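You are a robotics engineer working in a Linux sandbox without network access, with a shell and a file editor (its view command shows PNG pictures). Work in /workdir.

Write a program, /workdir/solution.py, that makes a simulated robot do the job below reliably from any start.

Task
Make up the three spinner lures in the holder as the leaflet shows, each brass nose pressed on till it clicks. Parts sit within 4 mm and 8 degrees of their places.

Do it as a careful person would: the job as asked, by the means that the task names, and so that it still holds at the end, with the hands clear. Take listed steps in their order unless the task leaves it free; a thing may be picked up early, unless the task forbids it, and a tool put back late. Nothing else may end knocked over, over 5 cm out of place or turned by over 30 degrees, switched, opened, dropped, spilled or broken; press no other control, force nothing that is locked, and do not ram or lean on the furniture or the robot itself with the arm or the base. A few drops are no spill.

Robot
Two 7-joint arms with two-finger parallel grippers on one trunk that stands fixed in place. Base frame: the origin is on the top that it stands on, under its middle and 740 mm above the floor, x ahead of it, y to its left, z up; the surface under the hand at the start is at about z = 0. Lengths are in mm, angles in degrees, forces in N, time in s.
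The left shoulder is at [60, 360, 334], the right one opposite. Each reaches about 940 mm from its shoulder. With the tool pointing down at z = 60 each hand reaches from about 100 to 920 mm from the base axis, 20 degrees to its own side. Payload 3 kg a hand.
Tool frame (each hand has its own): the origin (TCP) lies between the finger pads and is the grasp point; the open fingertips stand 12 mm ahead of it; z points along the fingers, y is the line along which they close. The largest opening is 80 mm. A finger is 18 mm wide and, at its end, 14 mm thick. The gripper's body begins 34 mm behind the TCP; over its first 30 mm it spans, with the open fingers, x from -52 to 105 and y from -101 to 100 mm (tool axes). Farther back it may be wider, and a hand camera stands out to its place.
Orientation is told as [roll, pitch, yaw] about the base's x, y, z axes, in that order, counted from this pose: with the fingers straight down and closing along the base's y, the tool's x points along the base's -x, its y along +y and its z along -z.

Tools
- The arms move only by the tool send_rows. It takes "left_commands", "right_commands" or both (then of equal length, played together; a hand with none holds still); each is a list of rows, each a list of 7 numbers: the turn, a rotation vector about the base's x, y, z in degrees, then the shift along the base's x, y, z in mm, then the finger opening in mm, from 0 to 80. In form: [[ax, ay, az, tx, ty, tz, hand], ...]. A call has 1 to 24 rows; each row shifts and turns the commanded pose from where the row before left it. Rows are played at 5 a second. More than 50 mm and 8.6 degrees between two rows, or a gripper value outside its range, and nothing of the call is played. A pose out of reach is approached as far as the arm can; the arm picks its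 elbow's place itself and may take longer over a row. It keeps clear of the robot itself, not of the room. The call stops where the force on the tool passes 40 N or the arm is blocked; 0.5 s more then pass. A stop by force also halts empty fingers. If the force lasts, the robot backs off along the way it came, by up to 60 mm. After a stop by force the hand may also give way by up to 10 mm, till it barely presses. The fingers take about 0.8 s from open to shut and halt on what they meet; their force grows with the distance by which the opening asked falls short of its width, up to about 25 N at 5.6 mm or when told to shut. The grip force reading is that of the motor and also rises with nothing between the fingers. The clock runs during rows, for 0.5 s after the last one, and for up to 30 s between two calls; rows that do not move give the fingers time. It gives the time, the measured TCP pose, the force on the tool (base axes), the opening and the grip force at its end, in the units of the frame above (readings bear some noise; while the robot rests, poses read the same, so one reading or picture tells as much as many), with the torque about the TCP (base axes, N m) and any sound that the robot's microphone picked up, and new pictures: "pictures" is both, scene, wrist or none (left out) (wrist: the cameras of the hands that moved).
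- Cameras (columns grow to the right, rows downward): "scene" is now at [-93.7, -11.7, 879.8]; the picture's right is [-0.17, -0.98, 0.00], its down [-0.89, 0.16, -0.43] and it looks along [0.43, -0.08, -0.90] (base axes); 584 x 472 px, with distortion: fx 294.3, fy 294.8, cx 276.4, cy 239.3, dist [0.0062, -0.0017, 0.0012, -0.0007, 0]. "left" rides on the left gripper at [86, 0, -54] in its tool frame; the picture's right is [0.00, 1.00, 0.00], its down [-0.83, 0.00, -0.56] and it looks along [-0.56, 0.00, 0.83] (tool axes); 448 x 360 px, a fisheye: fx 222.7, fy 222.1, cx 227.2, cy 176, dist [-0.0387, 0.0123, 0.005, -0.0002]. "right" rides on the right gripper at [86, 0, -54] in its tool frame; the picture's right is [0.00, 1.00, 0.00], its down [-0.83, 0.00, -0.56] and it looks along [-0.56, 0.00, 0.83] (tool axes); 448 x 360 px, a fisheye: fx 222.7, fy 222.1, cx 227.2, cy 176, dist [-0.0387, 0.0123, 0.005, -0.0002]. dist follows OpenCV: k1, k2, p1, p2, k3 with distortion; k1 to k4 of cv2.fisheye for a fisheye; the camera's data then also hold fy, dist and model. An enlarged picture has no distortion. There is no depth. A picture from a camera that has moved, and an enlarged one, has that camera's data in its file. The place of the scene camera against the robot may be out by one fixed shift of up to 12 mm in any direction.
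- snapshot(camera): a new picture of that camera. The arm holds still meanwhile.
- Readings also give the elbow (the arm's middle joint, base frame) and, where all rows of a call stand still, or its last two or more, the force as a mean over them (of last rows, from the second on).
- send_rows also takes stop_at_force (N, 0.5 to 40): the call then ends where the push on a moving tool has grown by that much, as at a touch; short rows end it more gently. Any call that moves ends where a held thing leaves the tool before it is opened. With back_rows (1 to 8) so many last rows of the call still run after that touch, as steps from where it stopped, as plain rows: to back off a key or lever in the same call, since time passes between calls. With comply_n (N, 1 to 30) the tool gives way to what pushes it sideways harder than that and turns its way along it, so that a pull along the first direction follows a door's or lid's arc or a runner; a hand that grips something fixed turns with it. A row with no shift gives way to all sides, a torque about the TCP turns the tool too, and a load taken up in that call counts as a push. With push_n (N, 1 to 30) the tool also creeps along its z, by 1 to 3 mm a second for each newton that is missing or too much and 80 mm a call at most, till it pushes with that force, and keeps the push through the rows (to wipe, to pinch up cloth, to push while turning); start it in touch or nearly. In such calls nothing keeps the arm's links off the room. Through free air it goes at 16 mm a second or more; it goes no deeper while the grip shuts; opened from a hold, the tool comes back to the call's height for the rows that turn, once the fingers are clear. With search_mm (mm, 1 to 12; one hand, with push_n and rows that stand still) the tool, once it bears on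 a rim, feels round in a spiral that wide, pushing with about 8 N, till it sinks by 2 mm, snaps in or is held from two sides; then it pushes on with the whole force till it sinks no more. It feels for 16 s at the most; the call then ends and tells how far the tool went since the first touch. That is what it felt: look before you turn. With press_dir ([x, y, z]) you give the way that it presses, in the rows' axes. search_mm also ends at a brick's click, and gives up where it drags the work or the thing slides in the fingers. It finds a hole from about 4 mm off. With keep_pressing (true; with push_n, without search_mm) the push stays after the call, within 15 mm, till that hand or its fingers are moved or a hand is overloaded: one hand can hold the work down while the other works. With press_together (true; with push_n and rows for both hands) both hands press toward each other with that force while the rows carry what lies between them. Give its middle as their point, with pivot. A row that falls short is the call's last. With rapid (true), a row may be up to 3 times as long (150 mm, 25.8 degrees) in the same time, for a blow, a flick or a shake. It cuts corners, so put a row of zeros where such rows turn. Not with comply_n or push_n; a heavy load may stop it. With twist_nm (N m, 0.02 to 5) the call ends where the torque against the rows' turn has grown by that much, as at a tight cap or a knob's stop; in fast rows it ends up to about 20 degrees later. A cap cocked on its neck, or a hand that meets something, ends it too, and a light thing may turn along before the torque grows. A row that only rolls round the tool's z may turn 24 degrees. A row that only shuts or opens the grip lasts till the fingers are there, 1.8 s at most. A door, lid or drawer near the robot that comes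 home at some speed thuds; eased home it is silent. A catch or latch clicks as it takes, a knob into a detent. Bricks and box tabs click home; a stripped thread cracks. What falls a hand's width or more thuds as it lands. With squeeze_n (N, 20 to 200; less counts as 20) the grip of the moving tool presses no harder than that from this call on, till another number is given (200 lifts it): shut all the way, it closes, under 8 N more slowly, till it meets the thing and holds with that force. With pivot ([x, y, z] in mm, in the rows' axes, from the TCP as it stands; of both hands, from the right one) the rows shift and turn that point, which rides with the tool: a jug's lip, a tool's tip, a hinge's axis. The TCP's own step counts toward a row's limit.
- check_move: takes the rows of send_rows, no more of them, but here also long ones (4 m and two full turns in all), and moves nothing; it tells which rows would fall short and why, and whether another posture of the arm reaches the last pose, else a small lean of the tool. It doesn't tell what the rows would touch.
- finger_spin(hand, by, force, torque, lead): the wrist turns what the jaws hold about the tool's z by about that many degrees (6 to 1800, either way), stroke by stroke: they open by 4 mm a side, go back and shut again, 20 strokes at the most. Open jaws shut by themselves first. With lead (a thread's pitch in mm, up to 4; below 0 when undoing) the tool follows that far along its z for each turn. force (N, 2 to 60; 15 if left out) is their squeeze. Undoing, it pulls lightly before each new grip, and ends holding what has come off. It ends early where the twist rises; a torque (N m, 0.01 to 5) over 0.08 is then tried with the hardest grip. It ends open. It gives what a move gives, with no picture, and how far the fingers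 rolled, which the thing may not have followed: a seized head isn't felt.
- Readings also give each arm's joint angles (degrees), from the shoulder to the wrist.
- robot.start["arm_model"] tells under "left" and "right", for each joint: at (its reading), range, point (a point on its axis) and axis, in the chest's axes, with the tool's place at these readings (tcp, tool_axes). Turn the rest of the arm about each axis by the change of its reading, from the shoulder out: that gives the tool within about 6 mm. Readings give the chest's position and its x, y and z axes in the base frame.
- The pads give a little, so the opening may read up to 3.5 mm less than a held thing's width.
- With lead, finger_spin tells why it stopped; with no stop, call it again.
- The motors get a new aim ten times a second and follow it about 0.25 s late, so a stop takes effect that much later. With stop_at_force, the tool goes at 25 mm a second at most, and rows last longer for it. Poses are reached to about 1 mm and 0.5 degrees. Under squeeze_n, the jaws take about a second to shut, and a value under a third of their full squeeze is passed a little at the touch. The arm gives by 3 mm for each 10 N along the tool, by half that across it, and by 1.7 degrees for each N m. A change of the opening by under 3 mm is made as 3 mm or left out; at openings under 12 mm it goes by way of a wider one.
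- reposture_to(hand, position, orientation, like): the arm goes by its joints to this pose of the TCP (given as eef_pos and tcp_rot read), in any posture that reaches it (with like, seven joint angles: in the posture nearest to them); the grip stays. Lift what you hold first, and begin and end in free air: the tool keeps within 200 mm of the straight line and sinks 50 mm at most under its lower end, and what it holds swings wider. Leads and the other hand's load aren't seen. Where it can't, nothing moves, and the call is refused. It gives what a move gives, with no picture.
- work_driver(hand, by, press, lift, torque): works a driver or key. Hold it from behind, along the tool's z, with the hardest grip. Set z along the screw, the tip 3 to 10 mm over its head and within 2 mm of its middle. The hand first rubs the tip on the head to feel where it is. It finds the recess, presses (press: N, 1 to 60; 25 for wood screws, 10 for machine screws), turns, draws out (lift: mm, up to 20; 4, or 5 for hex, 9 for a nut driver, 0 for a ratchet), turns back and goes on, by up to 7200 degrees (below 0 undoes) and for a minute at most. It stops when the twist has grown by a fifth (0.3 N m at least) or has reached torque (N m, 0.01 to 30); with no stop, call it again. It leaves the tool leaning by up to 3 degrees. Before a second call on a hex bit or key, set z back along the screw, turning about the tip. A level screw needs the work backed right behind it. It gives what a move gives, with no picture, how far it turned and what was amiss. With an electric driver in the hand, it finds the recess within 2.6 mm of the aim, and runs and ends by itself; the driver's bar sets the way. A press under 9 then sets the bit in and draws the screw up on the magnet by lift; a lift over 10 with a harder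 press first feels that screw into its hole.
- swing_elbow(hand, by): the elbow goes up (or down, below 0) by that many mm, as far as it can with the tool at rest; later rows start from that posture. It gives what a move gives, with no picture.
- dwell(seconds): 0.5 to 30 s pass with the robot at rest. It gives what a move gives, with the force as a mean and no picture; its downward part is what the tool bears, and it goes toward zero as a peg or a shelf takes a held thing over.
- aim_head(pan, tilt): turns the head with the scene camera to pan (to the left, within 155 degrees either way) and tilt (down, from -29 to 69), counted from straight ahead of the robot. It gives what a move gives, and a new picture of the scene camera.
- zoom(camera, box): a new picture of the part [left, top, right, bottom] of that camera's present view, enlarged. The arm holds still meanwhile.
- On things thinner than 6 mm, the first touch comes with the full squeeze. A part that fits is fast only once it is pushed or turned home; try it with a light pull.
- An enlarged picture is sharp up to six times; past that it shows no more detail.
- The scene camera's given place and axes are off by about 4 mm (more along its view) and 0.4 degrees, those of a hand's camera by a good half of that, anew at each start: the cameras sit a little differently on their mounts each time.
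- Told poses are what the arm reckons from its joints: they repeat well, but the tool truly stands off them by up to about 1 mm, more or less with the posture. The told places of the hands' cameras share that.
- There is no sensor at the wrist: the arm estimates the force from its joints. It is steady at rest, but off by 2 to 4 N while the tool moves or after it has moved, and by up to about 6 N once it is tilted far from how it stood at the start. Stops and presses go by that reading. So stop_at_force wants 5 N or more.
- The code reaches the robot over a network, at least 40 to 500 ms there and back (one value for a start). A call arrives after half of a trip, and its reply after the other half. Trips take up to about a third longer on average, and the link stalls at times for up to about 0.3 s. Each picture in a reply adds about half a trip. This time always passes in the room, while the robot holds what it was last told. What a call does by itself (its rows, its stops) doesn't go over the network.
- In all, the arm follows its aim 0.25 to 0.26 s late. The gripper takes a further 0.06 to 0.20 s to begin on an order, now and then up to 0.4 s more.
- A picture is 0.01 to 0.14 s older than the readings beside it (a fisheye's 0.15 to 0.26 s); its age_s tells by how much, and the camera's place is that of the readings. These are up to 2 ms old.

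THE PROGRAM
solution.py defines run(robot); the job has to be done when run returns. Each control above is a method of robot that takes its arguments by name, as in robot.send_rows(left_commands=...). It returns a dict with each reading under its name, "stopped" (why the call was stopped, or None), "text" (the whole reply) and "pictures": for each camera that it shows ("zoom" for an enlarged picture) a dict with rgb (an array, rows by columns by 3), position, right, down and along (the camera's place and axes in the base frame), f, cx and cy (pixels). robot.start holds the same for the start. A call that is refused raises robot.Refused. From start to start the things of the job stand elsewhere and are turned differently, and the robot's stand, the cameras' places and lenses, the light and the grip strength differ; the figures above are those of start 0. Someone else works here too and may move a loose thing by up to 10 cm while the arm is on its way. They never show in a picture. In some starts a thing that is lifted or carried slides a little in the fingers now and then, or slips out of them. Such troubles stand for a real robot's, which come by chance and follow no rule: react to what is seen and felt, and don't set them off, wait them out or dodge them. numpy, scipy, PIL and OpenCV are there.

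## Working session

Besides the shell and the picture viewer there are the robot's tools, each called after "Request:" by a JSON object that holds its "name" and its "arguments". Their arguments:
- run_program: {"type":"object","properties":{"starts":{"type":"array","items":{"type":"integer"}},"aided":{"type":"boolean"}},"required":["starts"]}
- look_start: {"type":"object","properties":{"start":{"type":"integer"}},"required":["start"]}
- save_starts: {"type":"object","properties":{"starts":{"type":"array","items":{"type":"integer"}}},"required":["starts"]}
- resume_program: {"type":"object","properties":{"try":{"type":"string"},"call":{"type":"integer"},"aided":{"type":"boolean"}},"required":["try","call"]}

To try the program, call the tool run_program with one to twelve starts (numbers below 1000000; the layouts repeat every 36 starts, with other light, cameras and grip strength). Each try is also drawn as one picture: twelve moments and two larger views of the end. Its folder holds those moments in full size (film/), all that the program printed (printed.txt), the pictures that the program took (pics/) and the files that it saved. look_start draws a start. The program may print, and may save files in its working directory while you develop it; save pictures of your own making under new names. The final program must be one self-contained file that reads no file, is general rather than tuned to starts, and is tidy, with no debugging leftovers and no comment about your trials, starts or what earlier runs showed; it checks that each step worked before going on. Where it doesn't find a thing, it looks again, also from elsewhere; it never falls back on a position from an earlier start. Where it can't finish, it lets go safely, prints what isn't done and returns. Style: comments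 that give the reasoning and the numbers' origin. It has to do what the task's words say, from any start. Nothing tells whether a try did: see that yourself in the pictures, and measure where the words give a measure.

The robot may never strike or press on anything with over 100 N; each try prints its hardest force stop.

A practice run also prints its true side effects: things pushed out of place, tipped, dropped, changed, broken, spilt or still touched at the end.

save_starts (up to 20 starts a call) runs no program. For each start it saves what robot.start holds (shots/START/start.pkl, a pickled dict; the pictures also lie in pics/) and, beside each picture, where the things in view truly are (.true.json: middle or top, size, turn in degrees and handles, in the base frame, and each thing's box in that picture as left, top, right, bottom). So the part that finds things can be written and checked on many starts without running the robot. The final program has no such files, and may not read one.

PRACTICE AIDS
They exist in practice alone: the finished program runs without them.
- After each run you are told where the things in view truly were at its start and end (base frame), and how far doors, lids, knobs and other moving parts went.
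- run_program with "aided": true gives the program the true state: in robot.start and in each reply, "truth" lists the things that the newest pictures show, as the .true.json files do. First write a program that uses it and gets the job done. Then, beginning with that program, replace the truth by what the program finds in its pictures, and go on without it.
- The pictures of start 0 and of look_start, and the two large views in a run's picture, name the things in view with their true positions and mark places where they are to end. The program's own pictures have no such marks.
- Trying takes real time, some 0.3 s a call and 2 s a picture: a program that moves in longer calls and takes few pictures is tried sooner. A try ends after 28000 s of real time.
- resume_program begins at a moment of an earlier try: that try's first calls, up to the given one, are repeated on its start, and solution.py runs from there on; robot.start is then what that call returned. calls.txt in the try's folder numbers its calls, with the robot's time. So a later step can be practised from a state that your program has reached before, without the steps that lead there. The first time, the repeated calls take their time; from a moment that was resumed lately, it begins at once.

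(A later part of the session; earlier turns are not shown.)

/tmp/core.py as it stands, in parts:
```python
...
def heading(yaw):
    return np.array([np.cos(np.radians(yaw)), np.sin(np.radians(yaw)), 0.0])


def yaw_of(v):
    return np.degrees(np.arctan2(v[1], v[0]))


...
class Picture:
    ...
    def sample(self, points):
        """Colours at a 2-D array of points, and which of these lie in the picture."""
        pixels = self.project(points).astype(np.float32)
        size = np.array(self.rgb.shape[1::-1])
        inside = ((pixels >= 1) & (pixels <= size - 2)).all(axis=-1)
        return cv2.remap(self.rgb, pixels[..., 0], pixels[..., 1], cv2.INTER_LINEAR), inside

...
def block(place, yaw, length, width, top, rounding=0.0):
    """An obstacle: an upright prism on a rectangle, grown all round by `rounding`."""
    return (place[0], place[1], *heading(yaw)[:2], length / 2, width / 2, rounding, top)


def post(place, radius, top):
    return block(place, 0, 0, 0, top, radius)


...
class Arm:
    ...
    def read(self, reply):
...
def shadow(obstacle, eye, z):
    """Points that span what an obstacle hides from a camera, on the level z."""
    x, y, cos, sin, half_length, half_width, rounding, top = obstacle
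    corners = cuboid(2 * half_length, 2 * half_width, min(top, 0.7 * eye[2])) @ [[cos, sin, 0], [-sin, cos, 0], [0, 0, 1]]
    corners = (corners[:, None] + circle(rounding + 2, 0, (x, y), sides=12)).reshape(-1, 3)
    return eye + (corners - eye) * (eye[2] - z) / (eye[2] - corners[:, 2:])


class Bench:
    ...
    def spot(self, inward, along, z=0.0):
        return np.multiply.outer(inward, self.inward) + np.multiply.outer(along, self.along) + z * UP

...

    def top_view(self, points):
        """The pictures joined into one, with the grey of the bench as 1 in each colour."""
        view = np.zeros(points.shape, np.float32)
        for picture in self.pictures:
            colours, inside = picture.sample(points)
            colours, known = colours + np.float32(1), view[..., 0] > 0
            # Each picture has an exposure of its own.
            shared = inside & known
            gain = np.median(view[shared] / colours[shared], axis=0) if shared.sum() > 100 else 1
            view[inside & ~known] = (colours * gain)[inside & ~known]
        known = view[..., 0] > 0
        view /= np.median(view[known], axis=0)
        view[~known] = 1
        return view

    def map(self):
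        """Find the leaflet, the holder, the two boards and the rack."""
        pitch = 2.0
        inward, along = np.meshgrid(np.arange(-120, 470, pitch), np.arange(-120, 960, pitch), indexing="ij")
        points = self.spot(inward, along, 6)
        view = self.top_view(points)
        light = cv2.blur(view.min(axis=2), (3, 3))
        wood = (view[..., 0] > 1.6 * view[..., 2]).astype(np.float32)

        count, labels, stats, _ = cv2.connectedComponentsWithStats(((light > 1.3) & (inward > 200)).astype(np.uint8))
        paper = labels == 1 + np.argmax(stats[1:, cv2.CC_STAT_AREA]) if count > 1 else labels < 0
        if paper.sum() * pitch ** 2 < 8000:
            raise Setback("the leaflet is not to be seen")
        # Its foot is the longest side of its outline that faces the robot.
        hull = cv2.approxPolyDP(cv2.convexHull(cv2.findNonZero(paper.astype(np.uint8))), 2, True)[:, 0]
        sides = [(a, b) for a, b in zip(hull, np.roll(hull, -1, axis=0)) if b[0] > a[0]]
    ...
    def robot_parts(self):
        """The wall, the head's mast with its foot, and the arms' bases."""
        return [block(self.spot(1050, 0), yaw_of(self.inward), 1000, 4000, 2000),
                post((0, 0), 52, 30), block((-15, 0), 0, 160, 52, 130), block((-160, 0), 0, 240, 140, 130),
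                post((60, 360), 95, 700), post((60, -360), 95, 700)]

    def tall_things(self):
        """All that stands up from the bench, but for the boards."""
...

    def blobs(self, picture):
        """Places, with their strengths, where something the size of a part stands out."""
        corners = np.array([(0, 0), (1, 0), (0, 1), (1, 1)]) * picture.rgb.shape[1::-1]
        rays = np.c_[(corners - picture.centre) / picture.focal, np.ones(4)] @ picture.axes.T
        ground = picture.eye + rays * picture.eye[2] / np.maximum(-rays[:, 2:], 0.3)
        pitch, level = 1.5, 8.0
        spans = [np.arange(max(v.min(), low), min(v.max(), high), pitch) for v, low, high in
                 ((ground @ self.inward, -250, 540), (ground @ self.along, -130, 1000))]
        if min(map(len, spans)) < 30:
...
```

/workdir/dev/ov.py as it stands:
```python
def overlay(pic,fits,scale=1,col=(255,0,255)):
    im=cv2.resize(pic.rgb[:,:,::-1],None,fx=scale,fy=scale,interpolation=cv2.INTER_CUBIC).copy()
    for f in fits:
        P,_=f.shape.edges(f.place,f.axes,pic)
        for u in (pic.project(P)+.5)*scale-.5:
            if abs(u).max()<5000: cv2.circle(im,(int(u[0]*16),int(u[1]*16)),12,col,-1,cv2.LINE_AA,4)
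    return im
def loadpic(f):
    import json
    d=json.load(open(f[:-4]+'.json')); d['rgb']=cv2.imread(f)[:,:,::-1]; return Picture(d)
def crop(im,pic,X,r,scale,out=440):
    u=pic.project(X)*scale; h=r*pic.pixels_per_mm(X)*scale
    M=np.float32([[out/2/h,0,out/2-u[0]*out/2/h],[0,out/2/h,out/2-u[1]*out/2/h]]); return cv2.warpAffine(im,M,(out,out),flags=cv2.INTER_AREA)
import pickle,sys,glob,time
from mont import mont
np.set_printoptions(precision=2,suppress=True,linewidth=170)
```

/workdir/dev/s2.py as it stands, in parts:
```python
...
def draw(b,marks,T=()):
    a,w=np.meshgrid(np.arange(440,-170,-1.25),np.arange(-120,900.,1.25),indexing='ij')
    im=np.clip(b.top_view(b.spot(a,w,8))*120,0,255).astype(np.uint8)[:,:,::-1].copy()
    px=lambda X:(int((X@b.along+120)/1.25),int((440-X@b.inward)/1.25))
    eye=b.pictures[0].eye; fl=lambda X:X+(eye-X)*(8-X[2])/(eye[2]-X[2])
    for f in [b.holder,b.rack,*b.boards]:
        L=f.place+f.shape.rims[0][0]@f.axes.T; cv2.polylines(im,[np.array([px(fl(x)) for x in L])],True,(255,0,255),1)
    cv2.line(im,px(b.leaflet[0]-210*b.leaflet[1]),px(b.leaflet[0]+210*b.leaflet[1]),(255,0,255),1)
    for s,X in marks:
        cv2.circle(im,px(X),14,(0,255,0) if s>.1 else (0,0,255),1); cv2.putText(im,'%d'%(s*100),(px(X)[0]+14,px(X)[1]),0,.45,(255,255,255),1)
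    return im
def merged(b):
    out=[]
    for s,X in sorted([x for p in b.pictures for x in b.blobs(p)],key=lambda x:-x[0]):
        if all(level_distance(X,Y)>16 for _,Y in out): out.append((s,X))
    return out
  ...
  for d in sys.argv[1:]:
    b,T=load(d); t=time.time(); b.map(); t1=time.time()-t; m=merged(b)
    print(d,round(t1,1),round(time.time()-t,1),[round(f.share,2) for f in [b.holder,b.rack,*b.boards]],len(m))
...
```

View /workdir/v/m.png

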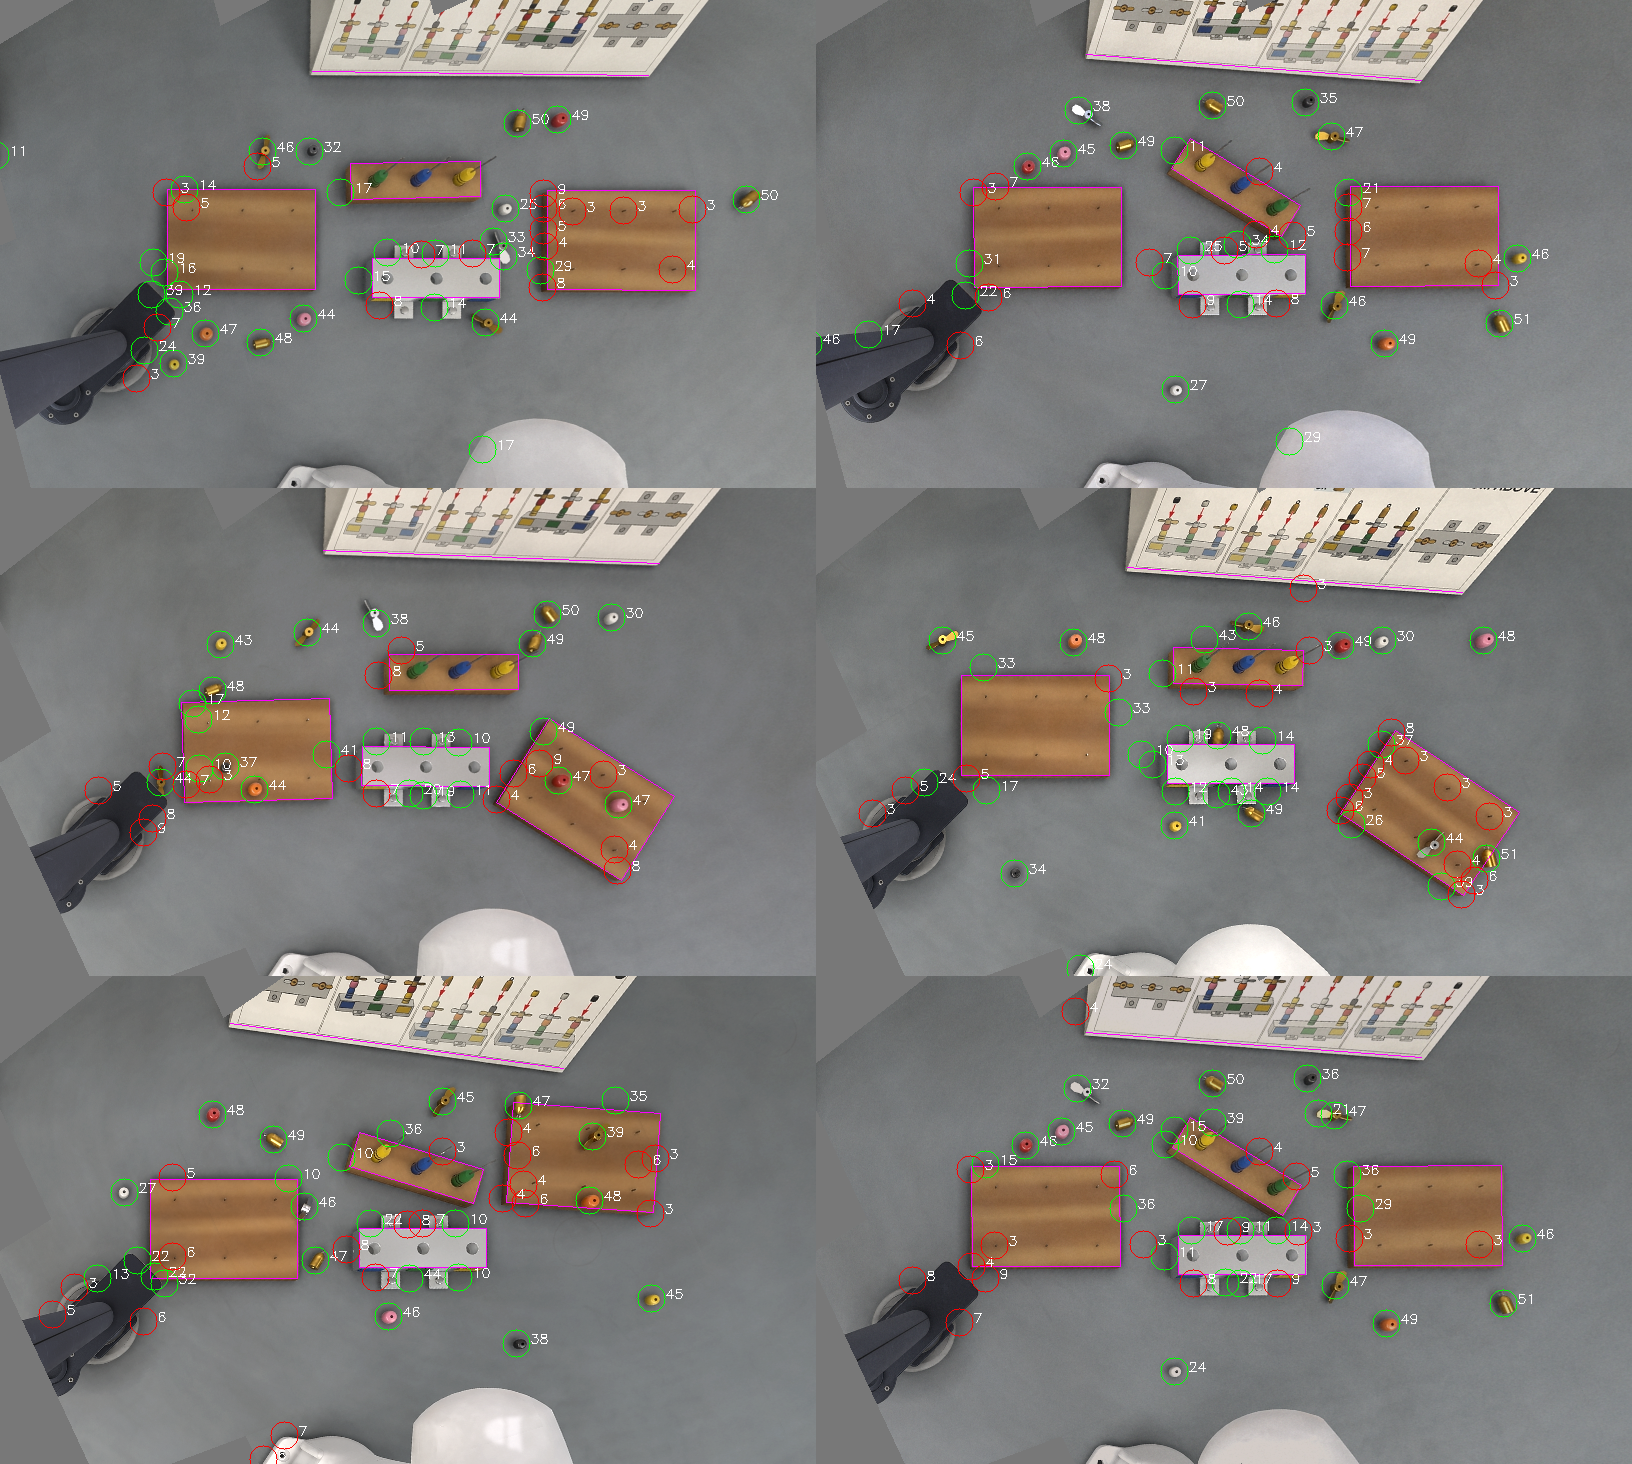

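```bash
cd /workdir && python3 - <<'E'
p='src/g_bench.py'; s=open(p).read()
a=s.index('    def top_view('); b=s.index('    def map(')
s=s[:a]+'''    def top_view(self, pictures, pitch, z, obstacles=()):
        """The pictures joined into a view from above, with the grey of the bench as 1 in each colour.

        Returns the view, where it is known, and the places of its pixels. What the obstacles hide
        is left out.
        """
        points = self.spot(*np.meshgrid(np.arange(-240, 500, pitch), np.arange(-130, 980, pitch), indexing="ij"), z)
        view, known = np.ones(points.shape, np.float32), np.zeros(points.shape[:2], bool)
        for picture in pictures:
            colours, inside = picture.sample(points)
            colours, inside = colours + np.float32(8), inside.astype(np.uint8)
            for obstacle in obstacles:
                hidden = (shadow(obstacle, picture.eye, z) - points[0, 0]) @ np.c_[self.along, self.inward] / pitch
                cv2.fillConvexPoly(inside, cv2.convexHull(np.round(hidden).astype(np.int32)), 0)
            shared, new = (inside > 0) & known, (inside > 0) & ~known
            if new.any():
                # Each picture has an exposure of its own.
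                ratios = view[shared] / colours[shared] if shared.sum() > 100 else 1 / colours[new]
                view[new] = colours[new] * np.median(ratios, axis=0)
                known |= new
        if known.any():
            view[known] /= np.median(view[known], axis=0)
        return view, known, points

'''+s[b:]
s=s.replace('''        inward, along = np.meshgrid(np.arange(-120, 470, pitch), np.arange(-120, 960, pitch), indexing="ij")
        points = self.spot(inward, along, 6)
        view = self.top_view(points)
''','''        view, _, points = self.top_view(self.pictures, pitch, 6)
        inward = points @ self.inward
''')
s=s.replace("view[..., 0] > 1.6 * view[..., 2]","view[..., 0] > 1.5 * view[..., 2]")
a=s.index('    def blobs(')
s=s[:a]+'''    def blobs(self, pictures):
        """Places where something the size of a part stands out, the plainest first."""
        pitch = 1.5
        view, known, points = self.top_view(pictures, pitch, 8, self.tall_things())
        tone = np.log(cv2.GaussianBlur(view, (0, 0), 0.5))
        # What is hidden is taken for bare bench, as bright as the bench near by.
        bare = (known & (np.abs(tone[..., 0] - tone[..., 2]) < 0.15)).astype(np.float32)
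        near = cv2.blur(tone * bare[..., None], (61, 61)) / (cv2.blur(bare, (61, 61))[..., None] + 1e-3)
        tone = np.where(known[..., None], tone, near)
        # Channels: brightness, and two of hue, which no shadow changes.
        tone = cv2.transform(tone, np.array([[0.6, 0.6, 0.6], [1.4, 0, -1.4], [0.8, -1.6, 0.8]]))
        # A part differs from what lies round it in every direction; the edge of a board does not.
        yaws = [*range(0, 360, 20), *(yaw_of(board.axes[:, 0]) + k for board in self.boards for k in (0, 90, 180, 270))]
        contrast = np.full(known.shape, 0.6, np.float32)
        for yaw in yaws:
            differences = []
            for distance in (17, 30):
                column, row = distance / pitch * heading(yaw) @ np.c_[self.along, self.inward]
                step = tone - cv2.warpAffine(tone, np.float32([[1, 0, -column], [0, 1, -row]]), known.shape[::-1],
                                             borderMode=cv2.BORDER_REPLICATE)
                # Shadows take away up to about a quarter of the light.
                step[..., 0] = np.maximum(np.maximum(step[..., 0], 0), -0.7 * step[..., 0] - 0.25)
                differences.append(np.sqrt(cv2.transform(step ** 2, np.ones((1, 3)))))
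            contrast = np.minimum(contrast, np.maximum(*differences))
        strength = cv2.GaussianBlur(np.maximum(contrast - 0.07, 0) * known, (0, 0), 4.5 / pitch)
        peaks = (strength == cv2.dilate(strength, np.ones((11, 11)))) & (strength > 0.05)
        return sorted(zip(strength[peaks], points[peaks]), key=lambda peak: -peak[0])


'''
s=s.replace("post((0, 0), 52, 30), block((-15, 0), 0, 160, 52, 130),","post((0, 0), 55, 30), block((-15, 0), 0, 160, 48, 130, 5),")
open(p,'w').write(s)
p='dev/s2.py'; s=open(p).read()
s=s.replace('''    a,w=np.meshgrid(np.arange(440,-170,-1.25),np.arange(-120,900.,1.25),indexing='ij')
    im=np.clip(b.top_view(b.spot(a,w,8))*120,0,255).astype(np.uint8)[:,:,::-1].copy()
    px=lambda X:(int((X@b.along+120)/1.25),int((440-X@b.inward)/1.25))''','''    im=np.clip(b.top_view(b.pictures,1.4,8)[0]*120,0,255).astype(np.uint8)[::-1,:,::-1].copy()
    px=lambda X:(int((X@b.along+130)/1.4),int((499-X@b.inward)/1.4))''').replace("m=merged(b)","m=b.blobs(b.pictures)").replace("    return im\n","    return im[70:460,60:720]\n")
open(p,'w').write(s)
E
cat src/[a-g]_*.py > /tmp/core.py; rm v/m.png; python3 dev/s2.py runs/015* runs/010_start3[79] runs/010_start40 runs/010_start38
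```

```text
runs/015_start108 3.1 3.8 [0.75, 0.8, 0.53, 0.66] 24
runs/015_start110 2.9 3.5 [0.73, 0.88, 0.54, 0.67] 16
runs/010_start37 2.6 3.3 [0.68, 0.9, 0.59, 0.85] 16
runs/010_start39 2.6 3.2 [0.77, 0.89, 0.59, 0.93] 17
runs/010_start40 2.6 3.2 [0.73, 0.9, 0.51, 0.82] 14
runs/010_start38 2.6 3.2 [0.72, 0.9, 0.54, 0.75] 14
```

View /workdir/v/m.png

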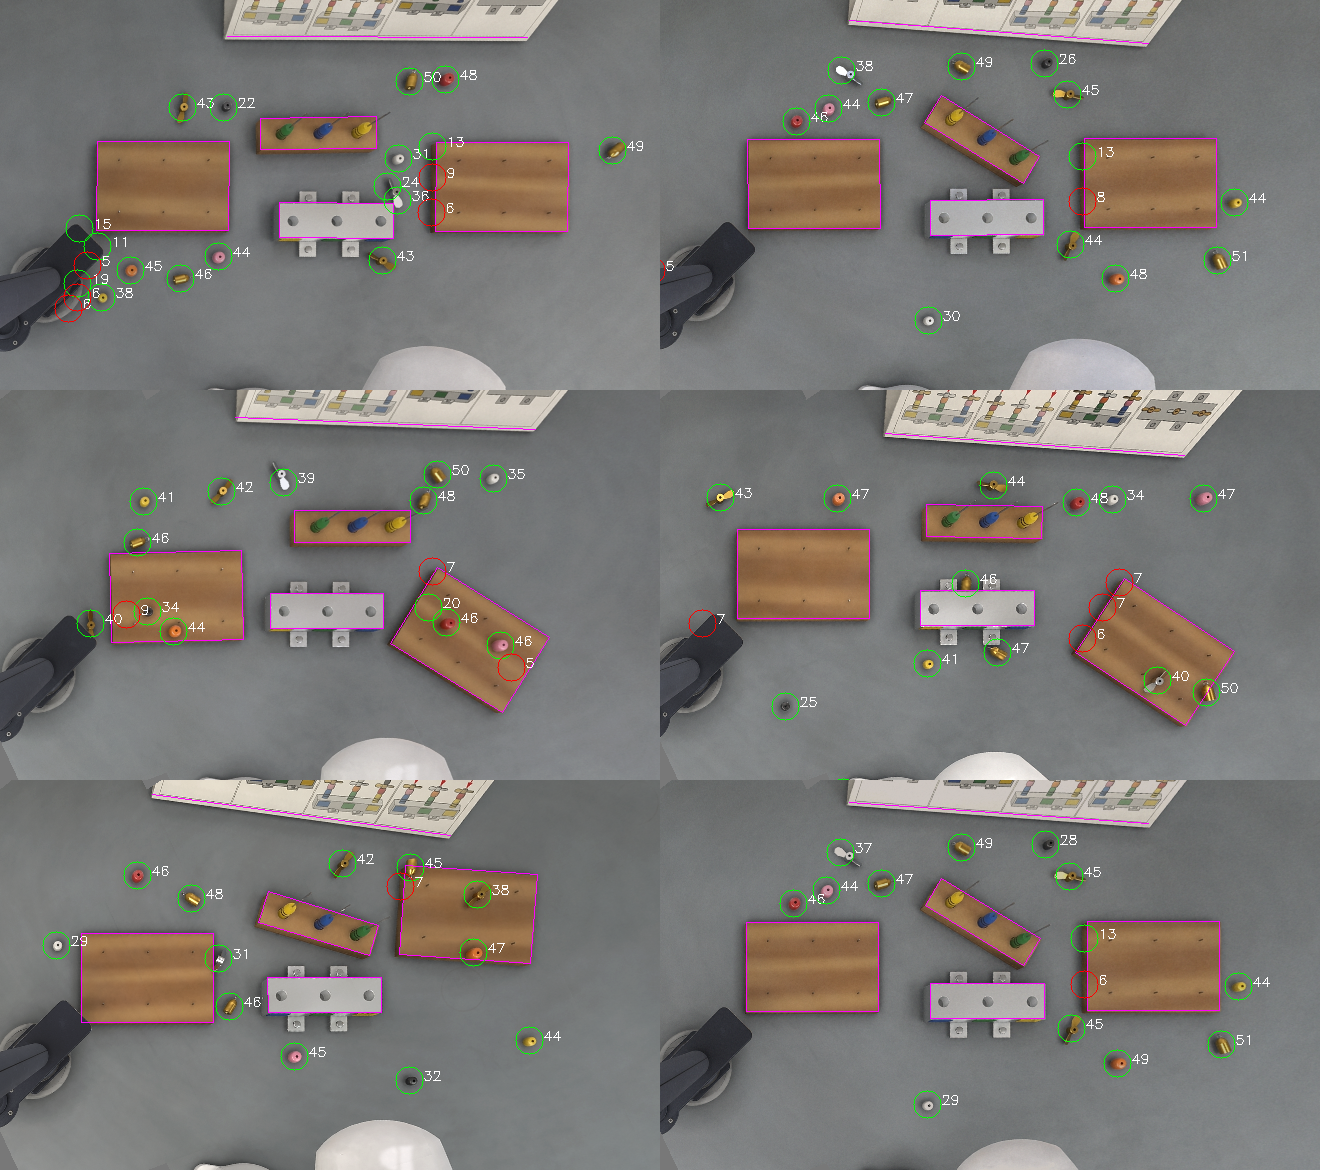

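```bash
cd /workdir; ls; ls src dev runs; wc -l src/*.py; cat src/a_head.py src/b_geom.py src/c_room.py
```

```text
an1.py
an2.py
cam.py
dev
ex
ik_a.py
mont.py
pics
runs
shots
solution.py
src
st2.py
start0
stat1.py
tl.py
tl2.py
v
dev:
cam.py
d1.py
f1.py
mont.py
ov.py
s1.py
s2.py

runs:
002_start1
003_start0
004_start0
004_start5
005_start0
006_start0
007_start0
008_start0
009_start0
010_start36
010_start37
010_start38
010_start39
010_start40
011_start0
012_start0
013_start0
014_start0
015_start108
015_start110

src:
a_head.py
b_geom.py
c_room.py
d_arm.py
e_fit.py
f_things.py
g_bench.py
   23 src/a_head.py
   89 src/b_geom.py
   73 src/c_room.py
  186 src/d_arm.py
  207 src/e_fit.py
   44 src/f_things.py
  183 src/g_bench.py
  805 total
"""Make up the three spinner lures in the holder, as the leaflet shows.

The head camera maps the bench. The hand cameras, set right on the holder's holes, then measure
each part by fitting its outline in two views. Every grip is planned against the map, for whichever
arm reaches it better, and every step is checked by feel, sight or sound before the next begins.

Lengths are in mm, angles in degrees, forces in N; places are in the robot's base frame.
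"""
import itertools
from dataclasses import dataclass, field, replace

import cv2
import numpy as np
from scipy.optimize import least_squares
from scipy.spatial.transform import Rotation

UP = np.array([0.0, 0.0, 1.0])


class Setback(Exception):
    """A step did not work out. The caller looks again and tries anew."""


# ---------------------------------------------------------------------------------------------
# Geometry and pictures
# ---------------------------------------------------------------------------------------------

FINGERS_DOWN = np.diag([-1.0, 1.0, -1.0])  # the tool's axes at roll = pitch = yaw = 0


def unit(v):
    return v / np.maximum(np.linalg.norm(v, axis=-1, keepdims=True), 1e-9)


def heading(yaw):
    return np.array([np.cos(np.radians(yaw)), np.sin(np.radians(yaw)), 0.0])


def yaw_of(v):
    return np.degrees(np.arctan2(v[1], v[0]))


def level_distance(a, b):
    return np.hypot(a[0] - b[0], a[1] - b[1])


def at_height(place, z):
    return np.array([place[0], place[1], z], float)


def turn(rotation_vector):
    return Rotation.from_rotvec(rotation_vector, degrees=True).as_matrix()


def turn_between(old, new):
    return Rotation.from_matrix(new @ np.swapaxes(old, -1, -2)).as_rotvec(degrees=True)


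def tool_axes(yaw, tilt=0.0):
    """Fingers closing level. A tilt above 0 leans the hand toward `yaw` and raises its camera."""
    return turn(yaw * UP) @ turn([0.0, tilt, 0.0]) @ FINGERS_DOWN


class Picture:
    """A picture with its camera's place (`eye`) and axes (columns: right, down, along)."""

    def __init__(self, data):
        self.rgb = np.ascontiguousarray(data["rgb"])
        self.eye = np.array(data["position"], float)
        self.axes = np.array([data["right"], data["down"], data["along"]], float).T
        self.focal = np.array([data["f"], data.get("fy", data["f"])], float)
        self.centre = np.array([data["cx"], data["cy"]], float)
        self.fisheye = data.get("model") == "fisheye"
        self.edge_maps = {}

    def corrected(self, error):
        """The same picture from a camera shifted by error[:3] and turned by error[3:] (own axes)."""
        other = object.__new__(Picture)
        other.__dict__.update(self.__dict__)
        other.eye = self.eye + self.axes @ error[:3]
        other.axes = self.axes @ turn(error[3:])
        return other

    def project(self, points):
        """Pixels of the points. All measuring is done in enlarged pictures, which have no
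        distortion; whole ones only serve to aim these, so their few pixels of it are left out."""
        local = (points - self.eye) @ self.axes
        if self.fisheye:
            off_axis = np.linalg.norm(local[..., :2], axis=-1, keepdims=True)
            return self.centre + self.focal * unit(local[..., :2]) * np.arctan2(off_axis, local[..., 2:])
        return self.centre + self.focal * local[..., :2] / np.maximum(local[..., 2:], 1e-6)

    def pixels_per_mm(self, place):
        return self.focal[0] / ((place - self.eye) @ self.axes[:, 2])

    def sample(self, points):
        """Colours at a 2-D array of points, and which of these lie in the picture."""
        pixels = self.project(points).astype(np.float32)
        size = np.array(self.rgb.shape[1::-1])
        inside = ((pixels >= 1) & (pixels <= size - 2)).all(axis=-1)
        return cv2.remap(self.rgb, pixels[..., 0], pixels[..., 1], cv2.INTER_LINEAR), inside

    def box_round(self, place, reach):
        """The box to enlarge so as to see all that lies within `reach` of the place."""
        corners = self.project(place + reach * np.vstack([self.axes.T[:2], -self.axes.T[:2]]))
        size = np.array(self.rgb.shape[1::-1], float) - 1
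        # Past six times an enlargement shows no more detail.
        half = np.clip(np.ptp(corners, axis=0).max() / 2, size.max() / 14, size.min() / 2)
        middle = np.clip(self.project(place), half, size - half)
        return [float(v) for v in (*(middle - half), *(middle + half))]


# ---------------------------------------------------------------------------------------------
# What the hands must keep clear of
# ---------------------------------------------------------------------------------------------

ROOMY = 15.0  # more clearance than this is no better
TIGHT = 1.5   # less than this counts as a collision


def block(place, yaw, length, width, top, rounding=0.0):
    """An obstacle: an upright prism on a rectangle, grown all round by `rounding`."""
    return (place[0], place[1], *heading(yaw)[:2], length / 2, width / 2, rounding, top)


def post(place, radius, top):
    return block(place, 0, 0, 0, top, radius)


def beside(obstacle, points):
    """Level distance of the points from an obstacle's outline, below 0 inside it."""
    x, y, cos, sin, half_length, half_width, rounding, _ = obstacle
    dx, dy = points[..., 0] - x, points[..., 1] - y
    along, across = np.abs(dx * cos + dy * sin) - half_length, np.abs(dy * cos - dx * sin) - half_width
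    outside = np.hypot(np.maximum(along, 0), np.maximum(across, 0))
    return outside + np.minimum(np.maximum(along, across), 0) - rounding


def clearance(obstacles, points, radii):
    """Least level gap between each set of balls (sets, balls, 3) and the obstacles.

    Heights are known far better than outlines, so whatever a ball passes over by more than the
    arm's 1.2 mm of error does not count. Nothing overhangs: a pose that is clear can always be
    reached and left straight up and down.
    """
    gaps = np.full(points.shape[:2], ROOMY)
    radii = np.broadcast_to(radii, gaps.shape)
    underside = points[..., 2] - radii - 1.2
    gaps[underside < 0] = -ROOMY
    middle = points.reshape(-1, 3).mean(axis=0)
    spread = np.abs(points[..., :2] - middle[:2]).max() * 1.42 + radii.max() + ROOMY
    for obstacle in obstacles:
        if beside(obstacle, middle) < spread:
            low = underside < obstacle[-1]
            gaps[low] = np.minimum(gaps[low], beside(obstacle, points[low]) - radii[low])
    return gaps.min(axis=1)


def box_skin(x, y, z, spacing, radius):
    """Balls (x, y, z, radius) on the faces of a box."""
    ticks = [np.linspace(low, high, int(np.ceil(abs(high - low) / spacing)) + 1) for low, high in (x, y, z)]
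    grid = np.stack(np.meshgrid(*ticks), axis=-1).reshape(-1, 3)
    on_face = ((grid == [x[0], y[0], z[0]]) | (grid == [x[1], y[1], z[1]])).any(axis=1)
    return np.c_[grid[on_face], np.full(on_face.sum(), radius)]


# The hand in the tool frame, from its data sheet and pictures of it. A finger is given from its
# pad's face outward: the tip, and the shank that flares toward the palm.
FINGER = np.vstack([box_skin((-9, 9), (0, 14), (-6, 12), 4.5, 0), box_skin((-10, 10), (4, 20), (-16, -7), 7, 1),
                    box_skin((-10, 10), (6, 27), (-34, -17), 9, 2)])
HAND = np.vstack([box_skin((-32, 32), (-101, 101), (-46, -34), 11, 4),      # palm
                  box_skin((-52, 32), (-101, 101), (-100, -46), 18, 4),     # its back, with the camera's clamp
                  box_skin((32, 96), (-45, 45), (-60, -47), 13, 4),         # camera
                  box_skin((32, 112), (-45, 45), (-100, -64), 18, 4),
                  [(0, 0, -z, 52) for z in range(130, 260, 30)]])           # flange and last joint


def hand_clearance(obstacles, places, axes, opening, load=()):
    """Clearance of the hand, and of the balls of its `load`, at each of several tool poses."""
    finger = FINGER + [0, opening / 2, 0, 0]
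    balls = np.vstack([HAND, finger, finger * [1, -1, 1, 1], *load])
    points = np.asarray(places)[:, None] + balls[:, :3] @ np.swapaxes(axes, 1, 2)
    return clearance(obstacles, points, balls[:, 3])
```

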